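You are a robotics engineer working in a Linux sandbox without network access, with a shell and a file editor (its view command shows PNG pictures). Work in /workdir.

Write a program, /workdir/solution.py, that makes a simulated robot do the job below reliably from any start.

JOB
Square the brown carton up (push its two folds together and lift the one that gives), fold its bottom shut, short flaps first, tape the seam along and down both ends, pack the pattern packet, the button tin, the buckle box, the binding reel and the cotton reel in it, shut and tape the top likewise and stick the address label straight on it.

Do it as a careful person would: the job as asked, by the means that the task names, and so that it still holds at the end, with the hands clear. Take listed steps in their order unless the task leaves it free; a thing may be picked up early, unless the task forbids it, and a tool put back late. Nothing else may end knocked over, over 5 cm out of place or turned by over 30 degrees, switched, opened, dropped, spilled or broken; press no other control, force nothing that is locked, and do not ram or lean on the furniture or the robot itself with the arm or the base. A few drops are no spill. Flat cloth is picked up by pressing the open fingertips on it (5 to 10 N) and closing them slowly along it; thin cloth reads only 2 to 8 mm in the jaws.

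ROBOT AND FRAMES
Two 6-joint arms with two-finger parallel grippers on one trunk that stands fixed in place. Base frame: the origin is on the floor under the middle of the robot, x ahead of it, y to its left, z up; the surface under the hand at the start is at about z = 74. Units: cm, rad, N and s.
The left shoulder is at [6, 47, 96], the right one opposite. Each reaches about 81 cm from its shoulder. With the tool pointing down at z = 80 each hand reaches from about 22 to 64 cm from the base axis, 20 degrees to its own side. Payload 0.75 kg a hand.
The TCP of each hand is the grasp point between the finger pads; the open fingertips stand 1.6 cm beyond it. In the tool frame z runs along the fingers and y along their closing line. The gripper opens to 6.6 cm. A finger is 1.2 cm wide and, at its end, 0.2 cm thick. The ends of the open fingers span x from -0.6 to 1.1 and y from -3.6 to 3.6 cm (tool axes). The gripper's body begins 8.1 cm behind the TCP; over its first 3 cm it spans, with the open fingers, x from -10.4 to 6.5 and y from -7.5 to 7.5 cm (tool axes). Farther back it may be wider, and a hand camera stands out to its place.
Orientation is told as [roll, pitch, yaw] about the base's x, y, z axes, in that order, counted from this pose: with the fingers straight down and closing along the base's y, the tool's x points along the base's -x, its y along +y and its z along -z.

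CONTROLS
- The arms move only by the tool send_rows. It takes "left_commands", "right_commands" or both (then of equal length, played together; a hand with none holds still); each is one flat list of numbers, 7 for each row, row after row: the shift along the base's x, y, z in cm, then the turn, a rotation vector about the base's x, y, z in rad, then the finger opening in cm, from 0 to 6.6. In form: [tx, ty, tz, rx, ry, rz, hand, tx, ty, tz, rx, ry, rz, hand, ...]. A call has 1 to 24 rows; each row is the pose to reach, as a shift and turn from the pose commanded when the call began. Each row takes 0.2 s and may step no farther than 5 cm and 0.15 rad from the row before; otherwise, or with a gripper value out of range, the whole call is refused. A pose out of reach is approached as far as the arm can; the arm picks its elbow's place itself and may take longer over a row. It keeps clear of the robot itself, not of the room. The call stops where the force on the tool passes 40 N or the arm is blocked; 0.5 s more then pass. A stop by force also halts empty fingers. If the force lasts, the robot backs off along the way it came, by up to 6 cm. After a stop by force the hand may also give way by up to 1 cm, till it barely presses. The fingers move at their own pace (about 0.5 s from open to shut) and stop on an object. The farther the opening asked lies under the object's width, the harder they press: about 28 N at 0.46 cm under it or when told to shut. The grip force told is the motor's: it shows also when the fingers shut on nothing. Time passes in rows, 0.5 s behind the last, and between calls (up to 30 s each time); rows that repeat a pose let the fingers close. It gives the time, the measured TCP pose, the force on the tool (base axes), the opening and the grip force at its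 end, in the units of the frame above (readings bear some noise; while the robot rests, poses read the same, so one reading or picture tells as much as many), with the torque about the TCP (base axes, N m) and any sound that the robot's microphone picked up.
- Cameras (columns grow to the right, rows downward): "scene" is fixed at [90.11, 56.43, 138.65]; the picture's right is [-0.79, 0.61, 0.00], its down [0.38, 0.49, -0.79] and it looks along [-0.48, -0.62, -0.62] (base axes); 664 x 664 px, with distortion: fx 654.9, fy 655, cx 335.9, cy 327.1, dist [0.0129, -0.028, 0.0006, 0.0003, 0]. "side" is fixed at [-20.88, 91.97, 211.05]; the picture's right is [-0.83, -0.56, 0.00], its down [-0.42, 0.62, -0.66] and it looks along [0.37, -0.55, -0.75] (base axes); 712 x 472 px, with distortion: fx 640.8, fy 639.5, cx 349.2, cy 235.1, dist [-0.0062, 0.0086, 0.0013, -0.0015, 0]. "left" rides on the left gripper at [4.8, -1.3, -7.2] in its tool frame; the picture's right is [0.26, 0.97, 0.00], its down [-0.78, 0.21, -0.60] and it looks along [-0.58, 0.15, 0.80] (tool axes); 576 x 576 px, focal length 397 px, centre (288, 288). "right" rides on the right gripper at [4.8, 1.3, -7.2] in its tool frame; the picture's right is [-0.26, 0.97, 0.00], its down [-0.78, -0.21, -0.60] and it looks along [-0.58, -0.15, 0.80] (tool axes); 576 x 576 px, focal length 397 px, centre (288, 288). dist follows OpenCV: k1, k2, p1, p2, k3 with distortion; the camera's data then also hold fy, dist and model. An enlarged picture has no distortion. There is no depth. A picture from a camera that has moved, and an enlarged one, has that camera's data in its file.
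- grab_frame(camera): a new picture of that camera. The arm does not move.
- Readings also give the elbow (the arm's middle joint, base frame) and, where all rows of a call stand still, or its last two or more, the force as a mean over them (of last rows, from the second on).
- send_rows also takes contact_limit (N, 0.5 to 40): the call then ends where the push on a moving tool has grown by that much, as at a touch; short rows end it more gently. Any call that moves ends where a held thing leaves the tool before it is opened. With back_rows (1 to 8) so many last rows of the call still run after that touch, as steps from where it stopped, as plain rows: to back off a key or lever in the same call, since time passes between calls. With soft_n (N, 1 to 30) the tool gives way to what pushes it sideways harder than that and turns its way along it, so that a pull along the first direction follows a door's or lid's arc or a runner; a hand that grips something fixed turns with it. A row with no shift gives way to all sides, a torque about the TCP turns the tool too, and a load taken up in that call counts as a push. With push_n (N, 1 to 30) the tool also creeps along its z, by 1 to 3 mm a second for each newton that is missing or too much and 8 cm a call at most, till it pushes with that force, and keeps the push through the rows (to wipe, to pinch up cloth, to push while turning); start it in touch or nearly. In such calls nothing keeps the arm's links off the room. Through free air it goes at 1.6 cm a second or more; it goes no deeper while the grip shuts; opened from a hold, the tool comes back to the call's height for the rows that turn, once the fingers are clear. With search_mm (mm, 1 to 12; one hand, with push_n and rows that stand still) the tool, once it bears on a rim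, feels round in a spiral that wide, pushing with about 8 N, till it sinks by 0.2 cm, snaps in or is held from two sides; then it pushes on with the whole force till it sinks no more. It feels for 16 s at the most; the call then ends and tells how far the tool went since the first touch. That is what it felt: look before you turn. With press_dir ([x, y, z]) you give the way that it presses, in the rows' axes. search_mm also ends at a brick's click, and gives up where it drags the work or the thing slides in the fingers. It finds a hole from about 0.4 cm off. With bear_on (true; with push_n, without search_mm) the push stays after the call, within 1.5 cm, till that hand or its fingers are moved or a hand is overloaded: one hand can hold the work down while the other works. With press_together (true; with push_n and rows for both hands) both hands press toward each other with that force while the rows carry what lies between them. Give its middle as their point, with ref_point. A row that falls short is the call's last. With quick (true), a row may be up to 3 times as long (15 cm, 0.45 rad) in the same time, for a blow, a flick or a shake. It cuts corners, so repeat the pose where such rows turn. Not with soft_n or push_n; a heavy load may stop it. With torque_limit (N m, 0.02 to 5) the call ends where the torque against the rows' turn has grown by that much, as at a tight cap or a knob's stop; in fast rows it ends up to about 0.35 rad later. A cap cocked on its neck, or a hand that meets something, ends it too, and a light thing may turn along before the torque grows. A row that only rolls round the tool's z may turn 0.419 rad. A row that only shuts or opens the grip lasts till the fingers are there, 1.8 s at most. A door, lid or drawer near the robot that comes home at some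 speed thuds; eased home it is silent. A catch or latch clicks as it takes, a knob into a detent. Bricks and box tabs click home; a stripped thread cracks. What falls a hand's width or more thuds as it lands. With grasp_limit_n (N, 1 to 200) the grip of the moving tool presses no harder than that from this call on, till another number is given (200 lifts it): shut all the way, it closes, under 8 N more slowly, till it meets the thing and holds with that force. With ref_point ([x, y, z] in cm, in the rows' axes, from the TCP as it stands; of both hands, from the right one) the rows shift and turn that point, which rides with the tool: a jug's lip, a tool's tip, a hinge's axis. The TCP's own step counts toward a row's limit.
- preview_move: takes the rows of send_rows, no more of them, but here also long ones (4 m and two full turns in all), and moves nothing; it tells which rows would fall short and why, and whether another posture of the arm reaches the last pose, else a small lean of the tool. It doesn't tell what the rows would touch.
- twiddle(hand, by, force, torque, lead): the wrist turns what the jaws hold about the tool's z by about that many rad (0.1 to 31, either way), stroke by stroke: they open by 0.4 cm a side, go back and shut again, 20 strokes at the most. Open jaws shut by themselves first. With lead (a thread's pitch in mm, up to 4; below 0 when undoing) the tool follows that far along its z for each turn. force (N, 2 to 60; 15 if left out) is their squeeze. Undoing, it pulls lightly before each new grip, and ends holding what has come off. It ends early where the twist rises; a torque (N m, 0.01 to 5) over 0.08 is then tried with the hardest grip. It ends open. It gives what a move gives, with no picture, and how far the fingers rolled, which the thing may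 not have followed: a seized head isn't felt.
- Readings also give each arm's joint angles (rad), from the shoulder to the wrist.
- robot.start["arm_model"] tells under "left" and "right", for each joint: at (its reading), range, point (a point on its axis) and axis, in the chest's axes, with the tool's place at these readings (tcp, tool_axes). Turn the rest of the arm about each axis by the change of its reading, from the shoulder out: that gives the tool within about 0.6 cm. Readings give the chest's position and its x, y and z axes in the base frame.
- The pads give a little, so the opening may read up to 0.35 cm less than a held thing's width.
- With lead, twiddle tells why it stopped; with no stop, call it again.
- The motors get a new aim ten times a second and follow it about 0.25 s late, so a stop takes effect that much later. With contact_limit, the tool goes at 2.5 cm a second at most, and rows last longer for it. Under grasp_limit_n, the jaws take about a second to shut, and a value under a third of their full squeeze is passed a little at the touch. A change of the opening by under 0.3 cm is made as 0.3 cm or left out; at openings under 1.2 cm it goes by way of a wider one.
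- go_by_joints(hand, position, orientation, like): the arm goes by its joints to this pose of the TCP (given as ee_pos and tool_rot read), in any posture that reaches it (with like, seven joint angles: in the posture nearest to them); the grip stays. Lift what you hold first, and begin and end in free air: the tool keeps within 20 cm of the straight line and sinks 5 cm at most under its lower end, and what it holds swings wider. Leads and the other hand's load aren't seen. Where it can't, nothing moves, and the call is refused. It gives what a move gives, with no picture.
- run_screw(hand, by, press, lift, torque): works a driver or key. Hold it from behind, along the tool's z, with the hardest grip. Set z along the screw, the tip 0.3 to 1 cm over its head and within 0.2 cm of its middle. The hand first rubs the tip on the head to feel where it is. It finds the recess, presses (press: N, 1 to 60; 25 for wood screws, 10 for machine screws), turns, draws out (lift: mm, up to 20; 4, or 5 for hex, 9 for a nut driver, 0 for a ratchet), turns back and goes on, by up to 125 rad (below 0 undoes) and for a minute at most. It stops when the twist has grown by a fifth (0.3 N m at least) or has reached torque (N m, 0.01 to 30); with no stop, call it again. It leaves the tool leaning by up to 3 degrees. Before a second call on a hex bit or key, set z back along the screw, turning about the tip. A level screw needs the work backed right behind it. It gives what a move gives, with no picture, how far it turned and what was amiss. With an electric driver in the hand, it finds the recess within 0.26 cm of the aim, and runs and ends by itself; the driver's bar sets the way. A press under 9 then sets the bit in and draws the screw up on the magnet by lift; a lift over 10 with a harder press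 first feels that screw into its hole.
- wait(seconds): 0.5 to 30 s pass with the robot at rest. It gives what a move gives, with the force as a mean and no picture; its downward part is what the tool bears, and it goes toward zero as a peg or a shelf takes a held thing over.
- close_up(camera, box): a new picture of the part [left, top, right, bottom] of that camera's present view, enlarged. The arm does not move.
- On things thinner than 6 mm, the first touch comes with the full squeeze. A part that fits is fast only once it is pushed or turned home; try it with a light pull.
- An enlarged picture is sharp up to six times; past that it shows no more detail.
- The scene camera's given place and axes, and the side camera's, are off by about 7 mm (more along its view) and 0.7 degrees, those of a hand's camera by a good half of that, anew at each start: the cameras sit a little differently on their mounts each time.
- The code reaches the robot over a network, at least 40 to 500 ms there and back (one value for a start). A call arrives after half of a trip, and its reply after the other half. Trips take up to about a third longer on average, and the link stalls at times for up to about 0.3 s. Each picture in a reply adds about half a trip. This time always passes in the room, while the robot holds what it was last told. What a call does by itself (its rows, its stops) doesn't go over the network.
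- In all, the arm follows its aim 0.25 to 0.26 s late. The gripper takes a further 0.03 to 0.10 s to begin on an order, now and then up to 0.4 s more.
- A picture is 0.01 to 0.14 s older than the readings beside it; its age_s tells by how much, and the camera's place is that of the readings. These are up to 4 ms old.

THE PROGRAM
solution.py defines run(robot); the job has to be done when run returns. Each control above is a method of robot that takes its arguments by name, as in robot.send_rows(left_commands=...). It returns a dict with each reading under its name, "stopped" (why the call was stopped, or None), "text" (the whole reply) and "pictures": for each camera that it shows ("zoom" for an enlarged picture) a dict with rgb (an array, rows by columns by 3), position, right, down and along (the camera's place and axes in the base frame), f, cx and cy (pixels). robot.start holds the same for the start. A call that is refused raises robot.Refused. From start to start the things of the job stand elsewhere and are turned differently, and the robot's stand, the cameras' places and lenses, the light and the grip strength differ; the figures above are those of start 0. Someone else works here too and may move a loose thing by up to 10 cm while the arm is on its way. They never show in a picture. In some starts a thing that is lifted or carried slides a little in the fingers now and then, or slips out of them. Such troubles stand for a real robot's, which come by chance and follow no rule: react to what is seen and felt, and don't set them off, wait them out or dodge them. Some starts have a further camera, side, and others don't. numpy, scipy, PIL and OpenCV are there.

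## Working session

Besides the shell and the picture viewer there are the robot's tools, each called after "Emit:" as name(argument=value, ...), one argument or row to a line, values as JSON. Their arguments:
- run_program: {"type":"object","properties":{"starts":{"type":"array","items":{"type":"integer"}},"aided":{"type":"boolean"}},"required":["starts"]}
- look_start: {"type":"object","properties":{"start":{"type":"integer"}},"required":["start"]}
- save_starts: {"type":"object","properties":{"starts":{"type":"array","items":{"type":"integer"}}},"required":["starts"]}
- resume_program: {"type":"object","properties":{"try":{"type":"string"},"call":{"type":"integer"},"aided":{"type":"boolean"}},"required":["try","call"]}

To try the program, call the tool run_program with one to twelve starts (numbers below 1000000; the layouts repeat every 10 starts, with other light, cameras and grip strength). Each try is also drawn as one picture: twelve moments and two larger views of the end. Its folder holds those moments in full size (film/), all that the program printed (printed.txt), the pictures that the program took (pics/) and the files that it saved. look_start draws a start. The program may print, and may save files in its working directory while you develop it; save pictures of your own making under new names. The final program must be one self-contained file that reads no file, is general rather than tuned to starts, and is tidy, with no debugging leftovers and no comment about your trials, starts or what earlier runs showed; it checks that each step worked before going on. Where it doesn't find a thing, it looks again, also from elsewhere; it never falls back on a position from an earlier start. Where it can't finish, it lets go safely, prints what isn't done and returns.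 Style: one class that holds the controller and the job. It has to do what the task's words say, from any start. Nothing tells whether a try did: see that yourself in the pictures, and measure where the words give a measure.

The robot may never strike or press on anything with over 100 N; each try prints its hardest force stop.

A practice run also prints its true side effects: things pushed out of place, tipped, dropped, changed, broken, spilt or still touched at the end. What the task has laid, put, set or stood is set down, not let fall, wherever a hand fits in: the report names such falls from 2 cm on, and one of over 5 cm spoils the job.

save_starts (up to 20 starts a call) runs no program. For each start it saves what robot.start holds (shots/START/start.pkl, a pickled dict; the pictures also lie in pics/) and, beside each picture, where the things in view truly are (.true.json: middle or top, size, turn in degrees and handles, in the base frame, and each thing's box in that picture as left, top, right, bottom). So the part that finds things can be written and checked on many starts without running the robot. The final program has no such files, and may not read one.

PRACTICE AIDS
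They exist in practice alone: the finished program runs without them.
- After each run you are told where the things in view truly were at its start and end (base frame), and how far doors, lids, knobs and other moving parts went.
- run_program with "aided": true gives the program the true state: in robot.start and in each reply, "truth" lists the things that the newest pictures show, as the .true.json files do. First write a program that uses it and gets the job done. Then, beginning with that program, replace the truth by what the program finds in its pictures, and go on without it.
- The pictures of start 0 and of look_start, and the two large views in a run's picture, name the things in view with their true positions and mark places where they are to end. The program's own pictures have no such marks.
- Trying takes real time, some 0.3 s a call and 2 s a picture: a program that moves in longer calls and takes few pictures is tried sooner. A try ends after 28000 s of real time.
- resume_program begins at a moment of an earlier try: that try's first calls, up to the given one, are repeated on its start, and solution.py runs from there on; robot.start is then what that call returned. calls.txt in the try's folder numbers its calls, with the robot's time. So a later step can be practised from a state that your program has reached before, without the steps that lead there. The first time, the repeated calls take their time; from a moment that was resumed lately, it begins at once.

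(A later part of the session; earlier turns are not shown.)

```bash
cd /workdir && cat src/30_square.py src/40_turn.py
```

```text
    # ---------------------------------------------------------------- squaring the carton

    @staticmethod
    def leaning(inward, lean, cube_inward=True):
        """Tool axes: fingers down, their tips leaning toward `inward`, closing across that direction."""
        z = inward * sind(lean) - UP * cosd(lean)
        return tool_axes(z, np.cross(inward, UP) * (1 if cube_inward else -1))

    def sight_flat(self, hands=HANDS):
        """Look where the flat carton lies now: x, y and yaw."""
        place = self.locate(lying, [[*self.rim[:2], azimuth(self.along)]], [4, 4, 10], hands, 30)
        self.rim, self.along = vec(*place[:2], TABLE), heading(place[2])
        return place

    def crowding(self, place):
        """How badly the flat carton lies at a place: near the boards or the gun's roll, or with a long lever on an arm."""
        def beside(*spots):
            """Points given by how far they are along the carton and to either side of its middle line."""
            return vec(*place[:2], TABLE) + np.array([(a, side * b, 0) for a, b in spots
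                                                      for side in (-1, 1)]) @ turn(UP, place[2]).T

        left, right = LONG / 2, -LONG / 2 - WIDE
        edges = self.clearance(beside(*((a, b) for a in (left, right) for b in (4, 8, 12.5))))
        tips = self.clearance(beside((left + 2.3, 2.8), (right - 2.5, 2.8)))
        roll = np.linalg.norm(beside((right - 6.1, 1.5), (right - 6.1, 4.5))[:, :2]
                              - self.gun[:2] - (turn(UP, self.gun[2]) @ ROLL)[:2], axis=1)
        levers = vec(*((place[:2] - SHOULDER[h][:2]) @ heading(place[2] - 90)[:2] for h in HANDS))
        return sum(weight * (np.maximum(lack, 0) ** 2).sum() for weight, lack in (
            (4, 0.8 - edges), (1.2, 1.4 - tips), (1.5, ROLL_RADIUS + 1.3 - roll.min()), (0.06, levers - 39),
                                                                                  (0.03, 28 - levers),
                                                                                  (0.4, 38 - place[0])))

    def make_room(self):
        """Slide the flat carton to where a hand fits in beside each fold and both arms can push well."""
        self.gun = self.find(TAPE_GUN, "right", vec(42, -36, TABLE))
        steps = np.array([(x, y, 3 * yaw) for x in (-0.4, 0, 0.4) for y in (-0.4, 0, 0.4) for yaw in (-0.4, 0, 0.4)])
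        for tries in range(3, -1, -1):
            place = better = self.sight_flat()
            while self.crowding(nearby := min(better + steps, key=lambda x: self.crowding(x)
                                              + 0.01 * np.abs(x - better).sum())) < self.crowding(better) - 0.03:
                better = nearby
            self.note(f"gaps {place} {self.crowding(place):.1f} -> {better} {self.crowding(better):.1f} gun {self.gun}")
            if self.crowding(place) - self.crowding(better) < 1 or not tries:
                return
            self.drag(place, place + (better - place) * 1.2)
            self.rim, self.along = vec(*better[:2], TABLE), heading(better[2])

    def drag(self, start, end):
        """Slide the flat carton from one place to another with the fingertips of both hands on top of it."""
        def touch(place, height, press=0.0, pull=0.0):
            hands = []
            for a, side in ((7, 1), (-21, -1)):
                spot, first, last = (vec(*x[:2], TABLE + height) + heading(x[2]) * a for x in (place, start, end))
                force = (last - first) / (np.linalg.norm(last - first) + 0.5) * pull - UP * press
                hands.append((*at_tip(spot, self.leaning(-heading(place[2]) * side, 15), -EDGE), OPEN, force))
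            return hands

        self.swing(**{h: goal[:3] for h, goal in zip(HANDS, touch(start, 7))})
        self.both([touch(start, 1.3)], 1.5)
        self.both([touch(start, 1, 6)]
                  + [touch(start + (end - start) * f, 1, 6, 3) for f in (0.2, 0.4, 0.6, 0.8, 1)], 1.0)
        self.both([touch(end, 1.3), touch(end, 9)])
        self.park(*HANDS)

    def both(self, holds, step=4.0):
        return self.follow(step, left=[h[0] for h in holds], right=[h[1] for h in holds])

    def square_up(self, over=139):
        """Push the folds together, lift the right one and bend the tube past square."""
        def hold(angle, tilt, force, back=0.0):
            """Both hands with the carton opened by `angle` and its left corner raised by `tilt` about the edge on the table."""
            shift = -left * np.interp(angle, [40, 90], [0, drift]) - UP * np.interp(angle, [40, 90], [0, 0.6])
            a = near + shift + LONG * (left * (cosd(tilt) - 1) + UP * sind(tilt)) + left * back
            b = far + shift + WIDE * (left * (1 - cosd(angle - tilt))
                                      + UP * (sind(angle - tilt) - sind(2))) - left * back
            along = unit(b - a) * force
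            return ((*at_tip(a, self.leaning(-left, max(22, angle - tilt - 37)), EDGE),
                     SPREAD, along - UP * 2 * (angle < 15 and force > 0)),
                    (*at_tip(b, self.leaning(left, np.interp(angle, [2, 8, 90, 150], [16, 23, 30, 40])), EDGE),
                     SPREAD, -along))

        def apart():
            return np.linalg.norm(self.tips("left", EDGE) - self.tips("right", EDGE))

        fold, left = self.rim + self.along * LONG / 2, self.along
        drift = np.clip(fold[1] - 19,
                        np.clip(4 - self.clearance(fold + np.outer(range(-12, 13, 4), np.cross(left, UP))).min(),
                                -4, 0), 11)
        stop, lifter = self.leaning(-left, 22), self.leaning(left, 16)
        near, far = fold + left * 1.9, fold - left * (LONG + WIDE + 2.1)
        self.swing(left=(*at_tip(near + UP * 9, stop, -EDGE), SPREAD),
                   right=(*at_tip(far + UP * 9, lifter, -EDGE), SPREAD))
        if np.linalg.norm(self.sight_flat(())[:2] - (fold - left * LONG / 2)[:2]) > 1:
            return
        self.move(left=at_tip(near + UP * 2, stop, -EDGE), right=at_tip(far + UP * 2, lifter, -EDGE))
        self.settle(*HANDS)
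        self.land(left=at_tip(near, stop, -EDGE), right=at_tip(far, lifter, -EDGE))
        table = {h: self.tips(h, -EDGE)[2] for h in HANDS}
        self.note(f"landed {table['left']:.2f} {table['right']:.2f} {self.reply['left_wrist_force'][2]} {self.reply['right_wrist_force'][2]}")
        # The carton only gives if the fingertips' leading edges meet the folds just where their two layers join.
        for hover in ((0.05, 0.48), (0.1, 0.62), (0.0, 0.35)):
            for _ in range(2):
                self.move(**{h: self.shifted(h, UP * (table[h] + dz - self.tips(h, -EDGE)[2]))
                             for h, dz in zip(HANDS, hover)})
            self.move(0.6, right=self.shifted("right", left * (apart() - LONG - WIDE + 1.0)))
            near, far, flat = self.tips("left", EDGE), self.tips("right", EDGE), apart()
            self.both([hold(a, 0, f) for a, f in [(2, 8), (3, 14), (5, 16), (8, 18), (11, 20), (14, 21),
                                                  (17, 21), (20, 18), (23, 16), (26, 14)]], 1.5)
            self.note(f"lifted {near[2] - table['left']:.2f} {far[2] - table['right']:.2f} {flat:.2f} {apart():.2f}")
            closer = flat - apart()
            if closer > 0.55:
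                break
            self.both([hold(14, 0, 14), hold(5, 0, 12), hold(2, 0, 6), hold(2, 0, 0), hold(2, 0, 0, 0.7)], 1.5)
        if not 0.55 < closer < 3:
            for h in HANDS:
                self.adopt(h)
            self.move(**{h: self.shifted(h, UP * 8) for h in HANDS})
            return
        self.both([hold(a, 0, np.interp(a, [17, 38], [20, 5])) for a in range(29, 42, 3)]
                  + [hold(a, (a - 42) * 0.66, 3) for a in range(46, 96, 5)])
        self.both([hold(a, (a - 42) * 0.66, 3) for a in np.linspace(96, over, 13)])
        self.note("over", fold - left * 22 + UP * 8)
        self.both([hold(a, t, 0) for a, t in zip(np.linspace(over, 92, 12), np.linspace((over - 42) * 0.66, 22, 12))])
        p, R = self.aim["right"]
        self.both([(hold(92, t, 0)[0], (p - left * out + UP * out / 2, R)) for t, out in ((20, 2), (17, 5), (14, 8))])
        self.follow(1.0, left=[self.shifted("left", left * 3), self.shifted("left", left * 5 + UP * 3)])
        self.note("free", fold - left * 22 + UP * 8)

    def square(self):
        """Open the flat carton into a tube and stand that on its top flaps."""
        for _ in range(4):
            self.make_room()
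            self.square_up()
            opened = (self.tips("left") - self.rim) @ self.along - LONG / 2 - 4
            self.park(*HANDS)
            guesses = [[*(self.rim + self.along * shift)[:2], azimuth(self.along), shear]
                       for shift, shear in ((opened, 75), (0, 30), (0, 2))]
            x, y, yaw, shear = self.locate(lying, guesses, [4, 4, 10, 15], HANDS, 28)
            self.rim, self.along = vec(x, y, TABLE), heading(yaw)
            if shear > 12:
                break
        if shear < 50:
            raise RuntimeError("the carton does not stay open")
        # The tube shifts to the left as its flaps are folded, and must not meet a board then.
        swept = block(heading(100) * 2.5, turn(UP, 100), (LONG + 6, WIDE, 0))
        place = max((vec(39.5, -y, TABLE) for y in range(9)), key=lambda p: min(self.clearance(p + swept).min(), 1))
        self.stand_up(self.rim, self.along, shear, place, 100)
        self.sight(hands=HANDS, slack=3)

    def stand_up(self, base, along, angle, place, yaw):
        """Pinch the upper bottom flap of the lying tube and raise it until the tube stands on its top flaps."""
        axis, slant = np.cross(along, UP), UP * sind(angle) - along * cosd(angle)
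        centre, hinge = base + slant * WIDE / 2, base + slant * WIDE + UP * CARD * 1.5 - axis * HIGH / 2
        lever = UP * (WIDE + CARD) - axis * (HIGH + FLAP)

        def pinch(hinge, R, gap, back=0.0):
            z = R @ (axis * cosd(20) - along * sind(20))
            return hinge - R @ axis * 5.0 - z * back, tool_axes(z, R @ UP), gap

        self.blocks["carton"] = (centre, along, 13.5, 12.6, TABLE + 15.5)
        R = turn(along, 20)
        self.swing(left=pinch(hinge - UP * 0.8, R, OPEN, 7))
        self.move(2, left=pinch(hinge - UP * 0.8, R, OPEN))
        self.follow(left=[pinch(hinge + UP * dz, R, gap) for dz, gap in ((0, 5), (1, 3), (2, 0), (3, 0))])
        self.note("pinched", centre)
        path = []
        for f in np.linspace(0, 1, 15):
            R = turn(UP, (yaw - azimuth(along)) * f) @ turn(along, 20 + 70 * f)
            spot = hinge + (place + heading(yaw - 90) * WIDE / 2 - hinge) * f
            spot[2] = TABLE + (R @ lever)[2] + np.interp(f, [0, 0.8, 1], [2.5, 2.5, 1.6])
            path.append(pinch(spot, R, 0))
        self.follow(left=path)
        self.note("up", place + UP * 14)
        self.grip("left", 5)
        self.move(left=self.shifted("left", UP * 5 + heading(yaw) * 3 - heading(yaw - 90) * 2))
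        self.place(place + UP * (FLAP + HIGH + 0.1), yaw, 180 - angle + 8, [0] * 4)
        self.park("left")


    # ---------------------------------------------------------------- flaps

    @staticmethod
    def endwise(hand, out, lean, aside=0.0):
        """Tool axes: closing line along `out`, the hand leaning back toward `out` and by `aside` toward its camera."""
        camera = np.cross(out, UP) * MIRROR[hand]
        return tool_axes(-UP - out * np.tan(np.radians(lean)) - camera * np.tan(np.radians(aside)), -out * MIRROR[hand])

    def near_hinge(self):
        """The middle of the crease of the long flap on the robot's side."""
        return self.rim + heading(azimuth(self.along) + 180 - self.shear) * WIDE / 2

    def anchor(self, hand):
        """Pinch the long flap on the robot's side."""
        own, roll = -self.along * MIRROR[hand], turn(self.along, self.flaps[2])
        hinge = self.near_hinge() + np.cross(UP, self.along) * CARD / 2
        R = roll @ tool_axes(-UP * cosd(25) - own * sind(25), np.cross(own, UP))
        spot = hinge + roll @ UP * 4.8 + own * 1.5
        self.swing(**{hand: (spot + roll @ UP * 5, R, OPEN)})
        self.move(2, **{hand: (spot, R)})
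        self.grip(hand, 0)
        self.note(f"anchor gap {self.reply[hand + '_finger_gap']}")

    def fold_short(self, hand):
        """Fold in the short flap on a hand's side; False if it jams.

        A first stroke next to the corner that is held keeps the tube square; the second, at the middle, creases the flap."""
        out = -self.along * MIRROR[hand]
        side = np.cross(self.along, UP)
        hinge = self.near_hinge() + out * LONG / 2 - UP * 0.4

        def push(first, angle, clear=0.0, force=0.0):
            R = self.endwise(hand, out, 28, -12 if first else np.interp(angle, [30, 90], [0, 8]))
            return self.on_flap(hinge + side * (1.7 if first else 8.5), out, angle, R,
                                np.interp(angle, [30, 90], [6.2, 5.5]), clear, force=force)

        self.swing(**{hand: push(True, 0, 5)[:3]})
        self.move(**{hand: push(True, 0, 3)})
        self.settle(hand)
        self.follow(1.5, **{hand: [push(True, 0)] + [push(True, a, 0, 4) for a in range(0, 61, 10)]})
        self.note("60", hinge)
        self.follow(1.5, **{hand: [push(True, 40), push(True, 20, 1.5), push(False, 20, 1.5)]})
        self.note("free", hinge)
        self.follow(1.5, **{hand: [push(False, 20)] + [push(False, a, 0, 4) for a in range(30, 91, 10)]})
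        self.note("90", hinge)
        folded = self.follow(1.5, **{hand: [push(False, a, 0, 6) for a in np.linspace(100, 135, 6)]})
        self.note("over", hinge)
        self.follow(2, **{hand: [push(False, a) for a in (120, 100, 80, 60)] + [push(False, 60, 9)]})
        self.note("let", hinge)
        return folded

    def fold_shorts(self):
        """Fold in both short flaps at once."""
        def push(angle, clear=0.0, force=0.0):
            return [self.on_flap(rim + out * LONG / 2 - UP * 0.4, out, angle,
                                 self.endwise(hand, out, 28), np.interp(angle, [30, 90], [6.2, 5.5]),
                                 clear, force=force) for hand, out in zip(HANDS, (along, -along))]

        rim, along = self.rim, self.along
        self.swing(**{h: goal[:3] for h, goal in zip(HANDS, push(0, 4))})
        self.both([push(0)] + [push(a, 0, 4) for a in range(0, 91, 10)], 1.5)
        self.note("90", rim)
        self.both([push(a, 0, 6) for a in np.linspace(100, 130, 4)], 1.5)
        self.note("over", rim)
        self.both([push(a) for a in (120, 100, 80, 60)] + [push(60, 7)], 2)
        self.note("let", rim)

    def draw_round(self, place, yaw):
        """Slide the carton to a place and a direction by the flap that the right hand pinches."""
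        (p, R), centre, along = self.aim["right"], self.rim, self.along
        turns = [(f, turn(UP, (yaw - azimuth(along)) * f)) for f in np.linspace(0, 1, 10)]
        self.follow(2, right=[(centre + (place - centre) * vec(f, f, 0) + T @ (p - centre) + UP * 0.2, T @ R)
                              for f, T in turns])
        self.grip("right", 3.2)
        self.move(right=self.shifted("right", self.aim["right"][1][:, 2] * -7))
        self.place(vec(*place[:2], centre[2]), yaw, self.shear, self.flaps)

    def on_flap(self, hinge, out, angle, R, radius, clear=0.0, gap=0.0, force=0.0):
        """Fingertips on the outer face of a flap that is folded in by `angle`."""
        along, normal = UP * cosd(angle) - out * sind(angle), out * cosd(angle) + UP * sind(angle)
        return (*at_tip(hinge + along * radius + normal * (CARD + clear), R), gap, -normal * force)

    def fold_long(self, splay=0.0):
        """Hold the short flaps flat and fold the long ones over them; the left hand stays on those, a finger on each."""
        rim, along, across = self.rim, self.along, np.cross(self.along, UP)
        hinge = rim + across * (WIDE + CARD) / 2 + along * 7.5
        seam = along

        def astride(angle, radius, gap, down=0.0, out=0.0, lever=0.0):
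            roll = turn(seam, -angle)
            R = roll @ tool_axes(-seam * sind(48) - UP * cosd(48), np.cross(seam, UP))
            return (*at_tip(hinge + seam * out + roll @ UP * radius + across * lever * sind(splay), R), gap, -UP * down)

        def press(height, force=0.0):
            R = tool_axes(along * sind(34) - UP * cosd(34), -across)
            return (*at_tip(rim - along * 6.5 - across * 2.5 + UP * height, R), 0, -UP * force)

        def near(angle, clear=0.0, force=0.0):
            R = turn(along, -10) @ tool_axes(along * sind(33) - UP * cosd(33), -across)
            return self.on_flap(rim - across * WIDE / 2 + along * 0.5, -across, angle, R,
                                np.interp(angle, [50, 90], [6, 5.3]), clear, force=force)

        def far(angle, clear=0.0, force=0.0):
            R = turn(UP, 12) @ tool_axes(-along * sind(40) - UP * cosd(40), across)
            return self.on_flap(rim + across * WIDE / 2 + along * 6.7, across, angle, R,
                                np.interp(angle, [50, 90], [6, 5.3]), clear, force=force)

        self.swing(right=press(8)[:3], left=astride(0, 7, OPEN, 0, 7, 7)[:3])
        self.move(2, right=press(4), left=astride(0, 4, OPEN, 0, 0, 5.5))
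        self.follow(1.2, right=[press(4), press(3), press(-0.3, 5)],
                    left=[astride(0, 4, 3.2, 0, 0, 4), astride(0, 3, 3.2, 0, 0, 1.5), astride(0, 0, 3.2, 6)])
        self.follow(1.5, left=[astride(a, a / 27, 3.2, 6) for a in (11, 22, 33)]
                    + [astride(33, 1.6, gap, 4) for gap in (1.5, 0, 0)]
                    + [astride(a, 1.6, 0, 7) for a in (41, 49)])
        self.note("49", rim, 18)
        for _ in range(3):
            self.move(right=self.shifted("right", UP * 10.5))
            with suppress(RuntimeError):
                self.sight([49, 85, -splay, 85])
            rim, along, across, more = self.rim, self.along, np.cross(self.along, UP), 0.0
            p, R, gap, _ = near(-splay, 3)
            self.follow(right=[(p + UP * 5.5, R, gap), (p, R), near(-splay)])
            for angles in ((0, 10, 20), (30, 40, 50), (62, 76, 90)):
                forces = [np.interp(a, [0, 15, 90], [3, 6, 10]) + more for a in angles]
                self.follow(1.2, right=[near(a, 0, f) for a, f in zip(angles, forces)],
                            left=[(*astride(49, 1.6, 0)[:3], -UP * 4 - across * f * cosd(a))
                                  for a, f in zip(angles, forces)])
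                more = np.clip(more + 1.5 * (self.lag("right") - self.lag("left")) @ across, 0, 6)
                self.note(f"near {more:.1f}", rim, 18)
            if self.lag("right")[2] < 0.9:
                break
        else:
            raise RuntimeError("the near long flap is not under the fingers")
        self.follow(1.5, left=[astride(46, 2, 0), astride(33, 2, 0), astride(33, 2.5, 2), astride(30, 5, 2, 0, 7)])
        self.note("off", rim, 18)
        p, R, gap, _ = far(10, 3)
        self.follow(left=[(p + along * 7 + UP * 2, R, 0), (p, R)])
        angles = (15, 30, 45, 60, 75, 90)
        forces = np.interp(angles, [15, 45, 90], [1, 5, 11])
        self.follow(1.2, left=[far(a, 0, f) for a, f in zip(angles, forces)],
                    right=[(*near(90)[:3], -UP * 14 + across * f * cosd(a) / 2) for a, f in zip(angles, forces)])
        self.note("far90", rim, 18)
        p, R, _, force = far(90, 0, 11)
        tip = p + R[:, 2] * TIP
        self.follow(1.0, left=[(*at_tip(tip, turn(along, roll) @ R, 0, gap / 2), gap, force * more)
                               for roll, gap, more in ((14, 0, 1), (14, 1.5, 1), (14, 3, 1),
                                                       (14, 4.6, 1), (7, 4.6, 1.1), (0, 4.6, 1.3))])
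        self.move(right=self.shifted("right", UP * 6 - along * 6 - across * 6))
        self.place(rim, azimuth(along), self.shear, [90] * 4)
        self.note("held", rim, 18)
        self.sight(hands=["right"])
        if self.flaps.min() < 70:
            raise RuntimeError("the flaps are not shut")

    def fold_bottom(self):
        """Fold the short flaps one by one while the other hand holds the tube, then the long ones."""
        for hand, other, flap in (("right", "left", 3), ("left", "right", 1)):
            self.anchor(other)
            held = self.aim[other]
            self.sight()
            for _ in range(3):
                folded = self.fold_short(hand)
                self.park(hand)
                if not folded:
                    self.move(1.5, **{other: held})
                self.flaps[flap], self.shear = 66 if folded else 30, 92
                self.sight(hands=[hand])
                if folded and self.flaps[flap] > 35:
                    break
            else:
                raise RuntimeError("a short flap does not stay folded")
            if other == "left":
                self.grip(other, 4)
                self.move(left=self.shifted(other, UP * 6 + self.along * 12))
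                self.sight(hands=[hand])
        self.draw_round(vec(39, -5, 0), 146)
        self.sight(hands=["left"])
        self.fold_long()
```

```bash
cd /workdir && cat src/50_tape.py src/60_flip.py
```

```text
    # ---------------------------------------------------------------- taping

    @staticmethod
    def gun_grasp(tilt):
        return tool_axes(vec(sind(tilt), 0, -cosd(tilt)), vec(0, -1, 0))

    def holding(self, point, G, at=np.zeros(3), force=np.zeros(3), bear=1.0):
        """The right hand's pose that brings a spot of the gun to a point, with the gun's axes G, and its push there."""
        tilt, forth, up = self.grasp
        handle = HANDLE + vec(forth, 0, up)
        return (point + G @ (handle - at), G @ self.gun_grasp(tilt), None,
                wrench(force, G @ (at - handle)) + wrench(UP * 4 * bear, G @ (vec(3, 0, 0) - handle)))

    def held_gun(self, pose, grasp):
        """The gun's middle and axes with the right hand at a pose."""
        G = pose[1] @ self.gun_grasp(grasp[0]).T
        return pose[0] - G @ (HANDLE + vec(grasp[1], 0, grasp[2])), G

    def roller(self, pose):
        centre, G = self.held_gun(pose, self.grasp)
        return centre + G @ ROLLER

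    def over_gun(self, x, y, yaw, rise, bear=1.0):
        """The pose for the gun at its resting place or above it, as little askew as the forearm's range allows."""
        def pose(askew, rise):
            G = turn(UP, yaw + askew) @ turn(vec(0, -1, 0), np.interp(rise, [2, 12], [0, 18]) + 45 - self.grasp[0])
            return self.holding(vec(x, y, TABLE + 3.8 + rise) + turn(UP, yaw) @ HANDLE, G, HANDLE, bear=bear)

        def cost(askew):
            rolls = vec(*(postures("right", *pose(askew, rise)[:2])[0][3] for rise in (0, 12)),
                        now if abs(now) > 2.5 else np.nan)
            return abs(askew - 0.1) + 99 * (np.abs(rolls[:2] - self.offset["right"][3]).max() > 2.93
                                            or np.nanmax(rolls) - np.nanmin(rolls) > 3)

        now = self.planned["right"][3]
        return pose(min(range(-15, 16), key=cost), rise)

    def swing_gun(self, goal):
        """Carry the gun between its resting place and the carton, by way of a high pose well off the carton."""
        roll = (self.planned["right"][3] + postures("right", *goal[:2])[0][3]) / 2
        for pose in (forward("right", vec(0.1 - 0.2 * roll, -0.25, 1.85, roll, 0.9, 0)), goal[:2]):
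            self.swing(False, right=pose)

    def sight_gun(self):
        """Look how the gun sits in the right hand."""
        def shape(*grasp):
            return gun_solids(*self.held_gun(self.pose("right"), grasp))

        views = [self.view(camera, self.pose("right")[0], 20) for camera in ("right", *self.fixed)]
        grasp, against, length = match(views, gun_masks, shape, [self.grasp], [4, 0.7, 0.5], (1.5, 5))
        if self.reply["right_finger_gap"] < 1.2:
            raise RuntimeError("the tape gun has left the hand")
        if against < 0.3 and length > 5:
            self.grasp = grasp
        self.load["right"] = [(GUN_OUTLINE - HANDLE - vec(self.grasp[1], 0, self.grasp[2]))
                              @ self.gun_grasp(self.grasp[0])]

    def take_gun(self):
        def approach(*place):
            self.swing(right=(*self.over_gun(*place, 10)[:2], OPEN))

        def caught():
            return 1.7 < self.reply["right_finger_gap"] < 2.8

        for _ in range(4):
            self.grasp = vec(45, 0, 0)
            place = self.close_in(TAPE_GUN, "right", self.gun, approach, self.fixed)
            self.gun = place[:3]
            if self.rest is None or np.linalg.norm((self.gun - self.rest)[:2]) > 4.5:
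                self.rest = self.gun
            self.move(2, right=self.over_gun(*self.gun, 2.5, 0))
            if not self.reply["stopped"]:
                self.settle("right")
                if self.still_there(TAPE_GUN, "right", place, self.fixed):
                    self.move(1.5, right=self.over_gun(*self.gun, 0, 0))
                    self.grip("right", 0)
            self.note(f"gun gap {self.reply['right_finger_gap']} q {self.joints('right')}")
            if caught():
                self.follow(1.5, right=[self.over_gun(*self.gun, rise) for rise in (2, 12)])
            if caught():
                break
            self.grip("right", OPEN)
            self.move(2, right=self.over_gun(*self.gun, 10, 0))
            self.park("right")
            self.gun = self.find(TAPE_GUN, "right", vec(*self.gun[:2], TABLE), 25)
        else:
            raise RuntimeError("the tape gun's handle is not caught")
        self.grasp[0] += 8
        self.sight_gun()

    def return_gun(self):
        """Lay the gun down where it was first taken from."""
        self.gun = self.rest
        self.swing_gun(self.over_gun(*self.gun, 12))
        self.sight_gun()
        self.follow(2, right=[self.over_gun(*self.gun, rise) for rise in (12, 2)])
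        self.settle("right")
        self.follow(0.7, right=[self.over_gun(*self.gun, 0), self.over_gun(*self.gun, -0.3, 0)])
        self.note("gun down", vec(*self.gun[:2], 78), 18)
        self.grip("right", OPEN)
        del self.load["right"]
        self.follow(2, right=[self.over_gun(*self.gun, rise, 0) for rise in (2, 12)])

    def roll_tape(self):
        """Roll the tape up the right end, along the seam and down the left end, while the left hand holds the flaps down.

        False if a bare stretch was not heard to take tape."""
        top, way, bare = self.rim + UP * 0.25, self.along, not self.taped
        across, half, miss, heard = np.cross(way, UP), LONG / 2 + CARD, np.zeros(3), []

        def on(a, z, facing, lean, force=0.0, clear=0.0):
            """The roller at the carton's outline, `a` along and `z` above the top's middle; the handle leans ahead by `lean`."""
            normal = UP * cosd(facing) + way * sind(facing)
            nose = -UP * cosd(lean) - way * sind(lean)
            G = np.column_stack([nose, np.cross(nose, across), -across])
            # The arm lags to one side while the handle swings ahead.
            lead = across * 0.65 * (a > 0 and facing == 0)
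            return self.holding(top + way * a + UP * z + normal * (ROLLER_RADIUS + clear) + miss + lead,
                                G, ROLLER, -normal * force)

        def roll(*stops):
            """Pass the stops, and make up for what the gun gives in the grip as it swings about the handle."""
            self.follow(1.0, right=[on(*stop) for stop in stops])
            heard.extend(re.findall("rip", self.reply.get("heard") or ""))
            _, _, facing, _, force, *_ = stops[-1]
            normal, roller = UP * cosd(facing) + way * sind(facing), self.roller(self.pose("right"))
            off = roller - self.roller(self.aim["right"])
            lag = off @ normal * (force > 0)
            deeper = np.clip(1.2 * lag, max(-1.4, -2.6 - miss @ normal), 1.4)
            miss[:] += (normal - UP * 0.8 * (facing > 0)) * deeper - across * ((roller - top) @ across) / 2
            self.rolled(top, way, miss, off)
            if np.linalg.norm(off) > 4 or np.abs(miss).max() > 4 or self.reply["right_finger_gap"] < 1.2:
                raise RuntimeError("the tape gun does not follow the carton")
            return lag

        def align():
            """From the left hand, see how far the roller is beside the seam, bare or taped: the gun has turned so far in the jaws."""
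            view, roller = self.view("left"), self.roller(self.pose("right"))
            warmth, line = view.red + view.yellow / 2, top + np.outer(np.linspace(3, 8, 12)
                                                                      + max((roller - top) @ way, -half), way)
            seam, depth = max(stripe(view, -np.log(view.light) / 2, line, across, 0.3),
                              stripe(view, warmth, line, across, 4.8), key=lambda s: s[1])
            strip, height = stripe(view, warmth, roller + np.outer(np.linspace(0, 2, 6), UP), across, 4.8)
            self.kept("left", [view], f"seam {seam:.2f} {depth:.2f} strip {strip:.2f} {height:.2f}")
            if min(height, depth) > 0.2:
                self.grasp[0] += np.degrees((strip - seam) / (ROLLER - HANDLE)[0])

        def lay(facing, force, *spots):
            """Press the roller on at one spot and roll it to the others; again and harder, until tape is heard to pay out."""
            for harder in (0, 2, 4) if bare else (2,):
                stops, heard[:] = [(a, z, facing, lean, force + harder) for a, z, lean in spots], []
                for _ in range(4):
                    if roll(stops[0]) > -0.45:
                        break
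                for stop in stops[1:]:
                    roll(stop)
                if heard or not bare or harder == 4:
                    return bool(heard) or not bare
                roll((*stops[-1][:4], 0, 2), (*stops[0][:4], 0, 2))

        self.swing_gun(on(-half, 2, -90, -10, 0, 3))
        self.sight_gun()
        self.move(right=on(-half, 2, -90, -10, 0, 2))
        self.settle("right")
        self.bear("left", 20)
        align()
        roll((-half, 1, -90, -10, 0, 2), (-half, -5.2, -90, -10, 0, 2), (-half, -5.2, -90, -10, 0, 1))
        whole = lay(-90, 6, (-half, -5.2, -10), (-half, -3.7, -10))
        roll((-half, -1, -90, -10, 6))
        roll((-half, 1, -90, -10, 2), (-half, 2.5, -90, -8, 0))
        miss -= way * (miss @ way) * 0.7
        align()
        roll((1.2 - half, 0, 0, 0, 0, 1.3), (1.2 - half, 0, 0, 0, 0, 0.5))
        if not lay(0, 9, (1.2 - half, 0, 0), (-7, 0, 8), (-3, 0, 10)):
            raise RuntimeError("the tape does not take on the seam")
        align()
        level, self.taped = miss[2], True
        self.move(left=self.shifted("left", UP * 4 + way * 3))
        self.settle("left")
        spot, R = self.rim + across * 6 + way * 4, self.leaning(-across, 32)
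        self.follow(left=[(*at_tip(spot + UP * 4 + way * 3, R), OPEN), at_tip(spot + UP * 1.05, R)])
        self.bear("left", 20)
        roll((-3, 0, 0, 10, 0, 0.7))
        whole &= lay(0, 9, (-2.5, 0, 12), (3, 0, 30), (half - 2.5, 0, 50))
        for beyond in (2.2, 3.4, 4.6):
            if roll((half + beyond, 0, 0, 55, 8)) < -1.45:
                break
        miss += UP * (level - miss[2]) + way * (beyond - 2.2 - miss @ way / 2)
        roll((half, -2.2, 90, 55, 0, 1))
        whole &= lay(90, 5, (half, -2.2, 55), (half, -3.7, 55), (half, -5.5, 55))
        roll((half, -5.5, 90, 50, 0, 3), (half, -4, 90, 40, 0, 7))
        miss[:] = 0
        roll((half, 5, 90, 30, 0, 7), (half - 6, 11, 90, 25, 0, 2))
        return whole

    def shows_tape(self):
        """Whether tape is seen all along the seam and on both ends."""
        def contrast(view, spot, normal):
            pixels = project(view, spot + np.outer([-5, -1, 1, 5], np.cross(self.along, UP))).astype(int)
            if unit(view.origin
                    - spot) @ normal < 0.2 or (pixels < 0).any() or (pixels >= view.light.shape[::-1]).any():
                return np.nan
            tints = np.array([image[pixels[:, 1], pixels[:, 0]]
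                              for image in (view.red, view.yellow, np.log(view.light))])
            return np.abs(tints[:, 1:3, None] - tints[:, None, ::3]).sum(axis=0).min()

        top, views, ends = self.rim + UP * 0.25, [self.view(camera, self.rim) for camera in self.fixed], {}
        for hand in HANDS:
            out = -self.along * MIRROR[hand]
            edge = top + out * (LONG / 2 + CARD)
            ends[hand] = [(edge - UP * z, out) for z in (1.6, 3.7)]
            look = max(self.outlooks(hand, edge, 20, 34),
                       key=lambda q: unit(carried(self.lens[hand], *forward(hand, q)).origin - edge) @ out)
            self.swing(**{hand: forward(hand, look)})
            views.append(self.view(hand))
            self.park(hand)
        seam = [(top + self.along * a, UP) for a in np.arange(-10, 10.1, 1.25)]
        right, left, seam = (np.fmax.reduce([[contrast(view, *spot) for spot in spots] for view in views])
                             for spots in (ends["right"], ends["left"], seam))
        self.kept("tape", views, f"{[(10 * s).round(1) for s in (right, seam, left)]}")
        return not ((right < 0.06).any() or (left < 0.12).any() or (seam < 0.13).sum() > 1)

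    def tape(self):
        """Tape the seam and both ends, and go over them again if a stretch stays bare."""
        self.taped = False
        for _ in range(3):
            if self.taped:
                R = turn(UP, 12) @ tool_axes(-self.along * sind(40) - UP * cosd(40), np.cross(self.along, UP))
                self.swing(left=(*at_tip(self.rim + self.along * 6.7 + UP * 4, R), 4.6))
                self.move(1.5, left=at_tip(self.rim + self.along * 6.7 + UP * CARD, R))
            self.take_gun()
            try:
                whole = self.roll_tape()
            except RuntimeError:
                self.note(f"TROUBLE in pass {traceback.format_exc()[-200:]}")
                whole = False
                self.adopt("right")
                self.move(2, right=self.shifted("right", UP * 12))
            if self.taped:
                self.move(left=self.shifted("left", UP * 8))
                self.settle("left")
                self.park("left")
            self.return_gun()
            self.park("right")
            self.sight([90] * 4, hands=HANDS if self.taped else ["right"])
            self.note(f"tape heard {whole}")
            if whole and self.shows_tape():
                return
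        raise RuntimeError("the tape does not cover the seam and both ends")

    # ---------------------------------------------------------------- turning the carton over

    def packing_place(self):
        """A place within the left hand's reach that leaves it room between the carton and the goods."""
        def spare(place):
            left, right = (self.clearance(place + [(x, y) for x in (-WIDE / 2, 0, WIDE / 2)]).min()
                           for y in (LONG / 2, -LONG / 2))
            return min(left - 7, right - 0.5, 0)

        return max((vec(38 - step, -2 - 1.5 * step) for step in range(4)), key=spare)

    def turn_over(self, yaw=90):
        """Clamp two opposite corner edges in the open jaws and roll the carton half a turn about that diagonal."""
        place = self.packing_place()
        centre, along, side = self.rim, self.along, np.cross(self.along, UP)
        corner = along * (LONG / 2 + CARD) + side * (WIDE / 2 + CARD)
        start, end = vec(*centre[:2], TABLE + 10.3), vec(*place, TABLE + 7.6)
        high = vec(40, -4, TABLE + 20)
        swivel = (117 - azimuth(corner), yaw + azimuth(along) - 2 * azimuth(corner))

        def hug(middle, twist, roll, force=0.0, clear=0.0):
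            B, hands = turn(UP, twist) @ turn(corner, roll), []
            for sign, tilt, aside in ((1, 25, -12), (-1, 40, 8)):
                out = turn(UP, aside) @ unit(along + side) * sign
                R = B @ tool_axes(-out * cosd(tilt * cosd(roll)) - UP * sind(tilt * cosd(roll)),
                                  np.cross(out, UP) * -sign)
                spot = corner * sign - turn(UP, 2 * aside) @ unit(along + side) * sign * OPEN / 2 + out * clear
                hands.append((*at_tip(middle + B @ spot, R), OPEN, B @ unit(corner) * -sign * force))
            return hands

        left, right = hug(start + UP * 12, 0, 0, 0, 8)
        self.swing(right=right[:3])
        self.rewind("left", *left[:2], 1)
        self.both([hug(start, 0, 0, 0, 6)])
        self.settle(*HANDS)
        self.note("before", centre)
        self.both([hug(start, 0, 0, 0, 0), hug(start, 0, 0, 6), hug(start, 0, 0, 12)], 1.0)
        self.note("hug", centre)
        self.both([hug(start + (high - start) * f + UP * 2 * (f < 0.3), swivel[0] * f, 0, 12)
                   for f in (0, 0.5, 1)], 2.0)
        self.note("up", high)
        self.both([hug(high, swivel[0], roll, 12) for roll in np.arange(7.5, 181, 7.5)])
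        self.both([hug(high + (end + UP * 2 - high) * f, np.interp(f, [0, 1], swivel), 180, 12)
                   for f in (0.3, 0.6, 1)], 2.5)
        self.note("low", end)
        if (self.lag("left") - self.lag("right")) @ unit(self.tips("left") - self.tips("right")) > 3:
            raise RuntimeError("the carton has slipped from between the hands")
        self.both([hug(end - UP * 0.5, swivel[1], 180, 12),
                   hug(end - UP * 0.5, swivel[1], 180, 0), hug(end, swivel[1], 180, 0, 2)], 0.8)
        self.move(2, **{h: self.shifted(h, UP * 7) for h in HANDS})
        self.both([hug(end + UP * 12, swivel[1], 180, 0, 4.5)])
        self.note("down", end)
        self.place(vec(*place, TABLE + HIGH + 0.2), yaw, 90, [0] * 4)
        self.park(*HANDS)
        self.sight(hands=HANDS, slack=3)
```

```bash
cd /workdir && cat src/70_pack.py src/80_label.py src/85_job.py
```

```text
    # ---------------------------------------------------------------- packing

    def spread(self):
        """Bend both long flaps outward, so that a hand gets in between them."""
        def push(angle, clear=0.0, force=0.0, rise=0.0):
            hands = []
            for hand in HANDS:
                out, own = np.cross(along, UP) * MIRROR[hand], -along * MIRROR[hand]
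                R = tool_axes(-UP * cosd(28) - own * sind(28), np.cross(own, UP))
                hands.append(self.on_flap(rim + out * WIDE / 2 + own / 2 + UP * rise,
                                          -out, angle, R, 5.3, clear, force=force))
            return hands

        rim, along = self.rim, self.along
        left, right = push(0, 1.8, 0, 5)
        self.swing(left=(left[0] + UP * 2 + along * 4, left[1], 0), right=(right[0] + UP * 2 - along * 4, right[1], 0))
        self.both([(left, right), push(0, 1.8)])
        self.both([push(a, 0, np.interp(a, [0, 15, 90], [0, 5, 10])) for a in (0, 10, 20, 30, 38, 45)], 1.2)
        self.both([push(35), push(20), push(5, 1), push(5, 1, 0, 6)], 2)
        self.move(**{h: self.shifted(h, UP * 4 - along * MIRROR[h] * 10) for h in HANDS})
        self.place(rim, azimuth(along), self.shear, [-SPLAY, 0] * 2)
        self.note("spread", rim)

    def put_in(self, name):
        """Take one of the goods from above and set it down at its place in the carton; False if it doesn't get there."""
        def putting():
            """The thing's place in the carton, the fingertips' place from there, and the tool's axes."""
            R = tool_axes(-UP * cosd(good.lean) - self.along * sind(good.lean), np.cross(self.along, UP))
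            return (vec(*self.rim[:2], TABLE + 2 * CARD + good.level) + self.along * good.place,
                    self.along * good.grip + UP * max(1.5, good.size[2] - 0.8) + R[:, 2] * 0.7, R)

        def taking(x, y, yaw, support=BOARD, free=np.full(GRID.shape[:2], 9.0)):
            """Of the ways to grip the thing, the one that is easy to reach and keeps the hand clear.

            The hand leans out for a thing far off, and away from the carton for one close to that."""
            def option(T, aside):
                tips, R = vec(x, y, support) + T @ hold, T @ R_put
                lean = np.interp(stretch("left", *at_tip(tips, R)), [56, 61.4, 64, 68], [0, 15, 15, 27])
                p, R = at_tip(tips, turn(np.cross(UP, self.along), aside)
                              @ turn(np.cross(tips - SHOULDER["left"], UP), lean) @ R)
                q, between = postures("left", p, R)[0], mapped(free, p + np.outer((-1, 1), R @ vec(0, 3.6, 0))).min()
                close = sum(cost
                            for margin, cost in ((4, 2), (2.5, 5), (1.5, 12)) if self.headroom("left", p, R, margin, 0))
                awkward = np.abs(q - easy).sum() + 3 * max(stretch("left", p, R) - 55,
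                                                           0) + 20 * max(0.45 - q[4], 0.2 - room(q), 0)
                return close + awkward + 5 * max(1.8 - between, 0) + aside * (0.6 + lean), p, R

            yaws = np.arange(0, 360, 15) if good.mark else (yaw, yaw + 180)
            options = [option(turn(UP, a - azimuth(self.along)), aside) for a in yaws for aside in (0, 5, 10)]
            return min(options, key=lambda option: option[0])[1:]

        def approach(x, y, yaw):
            R = taking(x, y, yaw)[1]
            self.swing(left=(vec(x, y, sought.height) - R @ vec(-2, 0, 11), R, OPEN))

        def held():
            return -0.7 < self.reply["left_finger_gap"] - good.size[1] < 0.3

        good = GOODS[name]
        sought = Sought(name, *map(colour_masks, good.colours), good_shape(good),
                        BOARD + good.size[2], [0] if good.mark else range(0, 180, 10))
        self.sight(hands=["right"])
        spot, hold, R_put = putting()
        easy = postures("left", *at_tip(spot + hold, R_put))[0]
        around, reach = (np.mean(self.picked, axis=0), 27) if self.picked else (vec(48, 38, TABLE), 35)
        place = self.close_in(sought, "left", self.find(sought, "left", around, reach), approach)
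        view = self.view("left")
        others = overhead(view, np.any([colour_masks(colour)(view)[0]
                                        for colour in ("pale", "yellow", "green", "blue")], axis=0), BOARD + 2.2) > 0.5
        free = distances(others & (np.linalg.norm(GRID - place[:2], axis=2) > good.size[0] / 2 + 0.8)) * STEP
        p, R = taken = taking(*place[:3], BOARD if place[3] > BOARD - 0.5 else TABLE, free)
        self.note(f"fingers free {mapped(free, p + np.outer((-1, 1), R @ vec(0, 3.6, 0)))}")
        if self.swing(left=(p + UP * 8, R)) and self.move(2.5, left=(p + UP * 3,
                                                                     R)) and np.linalg.norm(self.lag("left")) < 1.6:
            self.settle("left", within=0.15)
            if self.still_there(sought, "left", place) and self.move(1.0, left=(p, R)) and self.lag("left")[2] > -0.7:
                self.grip("left", 0)
        if held():
            self.picked.append(vec(*place[:2], TABLE))
        self.note(f"{name} gap {self.reply['left_finger_gap']} {self.reply['left_finger_force']}", p, 14, ["left"])
        rise = UP * (HIGH + FLAP + 2 - good.level)
        p, R = at_tip(spot + hold, R_put)
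        self.load["left"] = [(block(spot + UP * good.size[2] / 2, turn(UP, azimuth(self.along)), good.size) - p) @ R]
        over = held() and self.move(2, left=(taken[0] + UP * 8, taken[1])) and self.swing(left=(p + rise, R))
        if over and self.follow(1.5, left=[(p + UP * 6, R), (p + UP * 3, R)]):
            self.settle("left")
            self.move(0.7, left=(p - UP * 0.1, R))
        self.note(f"put gap {self.reply['left_finger_gap']}", spot + UP * 10, 18, ["left"])
        down = over and held() and np.linalg.norm(self.pose("left")[0] - p) < 1.5
        if over and not down and self.move(2, left=(p + rise, R)) and held():
            self.swing(left=(taken[0] + UP * 8, taken[1]))
            self.move(1.0, left=taken)
        self.grip("left", min(good.size[1] + 1.4, OPEN) if down else OPEN)
        del self.load["left"]
        self.move(2, left=self.shifted("left", rise if down else UP * 6))
        return down

    def pack(self):
        self.spread()
        for name in GOODS:
            for _ in range(8):
                self.park(*HANDS)
                if self.put_in(name):
                    break
            else:
                raise RuntimeError(f"the {name} does not get into the carton")
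        self.park(*HANDS)

    def shut_top(self):
        self.sight([-SPLAY, 0] * 2, hands=HANDS)
        for _ in range(3):
            self.fold_shorts()
            self.park(*HANDS)
            self.sight([-SPLAY, 66] * 2, hands=HANDS)
            if self.flaps[1::2].min() > 35:
                break
        else:
            raise RuntimeError("the short flaps do not stay folded")
        self.anchor("right")
        self.draw_round(vec(39, -5, 0), 146)
        self.sight([-SPLAY, 66] * 2, hands=["left"])
        self.fold_long(SPLAY)

    # ---------------------------------------------------------------- labelling

    @staticmethod
    def by_label(centre, way, rise=0.0, back=0.0, gap=None):
        """The right hand's pose, a little askew, with the near end of a label between its fingers; `way` runs along the label."""
        R = tool_axes(way * cosd(25) - UP * sind(25), UP) @ turn(vec(0, 1, 0), 15)
        return (*at_tip(centre - way * (3.9 + back) + UP * (0.4 + rise), R), gap)

    def take_label(self):
        """Pinch the end of the label that stands out from the feeder, and peel the label off."""
        def approach(x, y, yaw):
            pose = self.by_label(vec(x, y, FEEDER), heading(yaw), 8, 4, 4.5)
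            if self.planned["right"][4] > 0:
                self.park("right")
                self.rewind("right", *pose[:2], 1)
            self.move(right=pose)

        place = self.find(ADDRESS_LABEL, "right", vec(*self.gun[:2], FEEDER), 25)
        for deeper in (0, 0.5, 0.9):
            place = self.close_in(ADDRESS_LABEL, "right", place, approach, self.fixed)
            centre, way = vec(*place[:2], place[3]), heading(place[2])
            self.move(2, right=self.by_label(centre, way, 0, 3.2))
            self.settle("right")
            self.move(1, right=self.by_label(centre, way, 0, -deeper))
            self.grip("right", 0)
            self.note("shut", centre, 9, ["right"])
            self.follow(0.8, right=[self.by_label(centre, way, rise, -deeper) for rise in (1.1, 3.6)])
            self.move(2, right=self.by_label(centre, way, 12))
            view, far_half = self.view("right"), centre + way * np.linspace(1, 4.5, 8)[:, None,
                                                                                       None] + np.outer(range(-2, 3),
                                                                                                        np.cross(UP,
                                                                                                                 way))
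            self.kept("lifted", [view], f"white {np.nan_to_num(sampled(view, ADDRESS_LABEL.masks(view)[0], far_half)).mean():.2f}")
            if np.nan_to_num(sampled(view, ADDRESS_LABEL.masks(view)[0], far_half)).mean() < 0.7:
                return
        raise RuntimeError("the label does not come off the feeder")

    def label(self):
        """Lay the label on the top beside the seam, hold it down while the right hand lets go of it, and press it on."""
        def site(*hands):
            self.sight([90] * 4, hands=hands)
            side = np.cross(UP, self.along)
            return self.rim + UP * 0.25 + side * 3.2, -self.along, side

        def over(a, b, height=1.5, force=0.0):
            """The left hand's fingertips over a spot of the label."""
            R = self.leaning(-heading(90), 35) @ turn(UP, 45)
            return (*at_tip(centre + way * a + side * b + UP * height, R), 0, -UP * force)

        def dab(a, b):
            return [over(a, b), over(a, b, 0.1, 8), over(a, b, 0.1, 8), over(a, b)]

        def lies_straight():
            self.swing(left=(*forward("left", self.outlooks("left", centre)[0]), OPEN))
            views = [self.view("left")]
            self.park("left")
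            views += [self.view(camera, centre, 14) for camera in self.fixed]
            x, against, length = match(views, stuck_masks, label_shape,
                                       [[*centre[:2], azimuth(way), centre[2]]], [2, 2, 10, 0.3], (1.2, 4))
            return against < 0.25 and length > 15 and np.linalg.norm(x[:2]
                                                                     - centre[:2]) < 3 and abs(x[2] - azimuth(way)) < 6

        self.take_label()
        lifted = self.aim["right"]
        for again in (False, True):
            if again:
                self.grip("right", 0)
                self.rewind("right", *lifted, 1)
            centre, way, side = site("left")
            aside = over(0, -11, 8)
            self.swing(left=aside[:3])
            self.follow(3, right=[self.by_label(centre + side * 6 + way * 8, way, 12), self.by_label(centre, way, 9)])
            self.settle("right")
            self.follow(1.0, right=[self.by_label(centre, way, rise) for rise in (3.6, 1.6, 0.7)])
            self.move(left=over(4.2, -2, 3.5))
            self.follow(1.0, left=dab(4.2, -2) + dab(1.8, -2)[:-1])
            self.note("laid", centre, 12)
            self.follow(1.0, right=[self.by_label(centre, way, rise, back, 1.5)
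                                    for rise, back in ((1.3, 0), (1.6, 1.5), (1.9, 4.5))])
            self.note("backed", centre, 12)
            self.move(2, right=self.by_label(centre, way, 10, 6.5))
            self.note("off", centre, 12)
            self.follow(3, left=[over(1.8, -2, 3), aside])
            self.move(right=self.shifted("right", vec(5, -22, 4)))
            self.park(*HANDS)
            centre, way, side = site(*HANDS)
            self.swing(left=over(4.2, 2, 4)[:3])
            for a, b in ((4.2, 2), (1.4, 2), (-1.4, 2), (-4.2, 2), (-4.2, -2), (-1.4, -2)):
                self.follow(1.0, left=dab(a, b))
            self.note("dabbed", centre, 14, ["left"])
            if lies_straight():
                return
        raise RuntimeError("the label is not seen lying straight on the top")

    # ---------------------------------------------------------------- the job

    def steps(self):
        return [("find the carton", self.calibrate), ("square the carton up", self.square),
                ("fold the bottom shut", self.fold_bottom),
                ("tape the bottom", self.tape), ("turn the carton over", self.turn_over), ("pack the goods", self.pack),
                ("shut the top", self.shut_top), ("tape the top", self.tape), ("stick the label on", self.label)]

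    def let_go(self):
        """Put the tape gun back if it is in the hand, open both hands and take them clear."""
        if "right" in self.load:
            with suppress(Exception):
                self.return_gun()
        for hand in HANDS:
            with suppress(Exception):
                self.adopt(hand)
                self.grip(hand, OPEN)
                self.move(2, **{hand: self.shifted(hand, UP * 4 - self.aim[hand][1][:, 2] * 6)})
                self.park(hand)

    def work(self):
        steps = self.steps()
        for done, (_, step) in enumerate(steps):
            try:
                step()
            except Exception as why:
                self.let_go()
                print(f"Stopped: {why}. Not done: {'; '.join(name for name, _ in steps[done:])}.")
                return
        print("The carton is packed, taped and labelled.")
```

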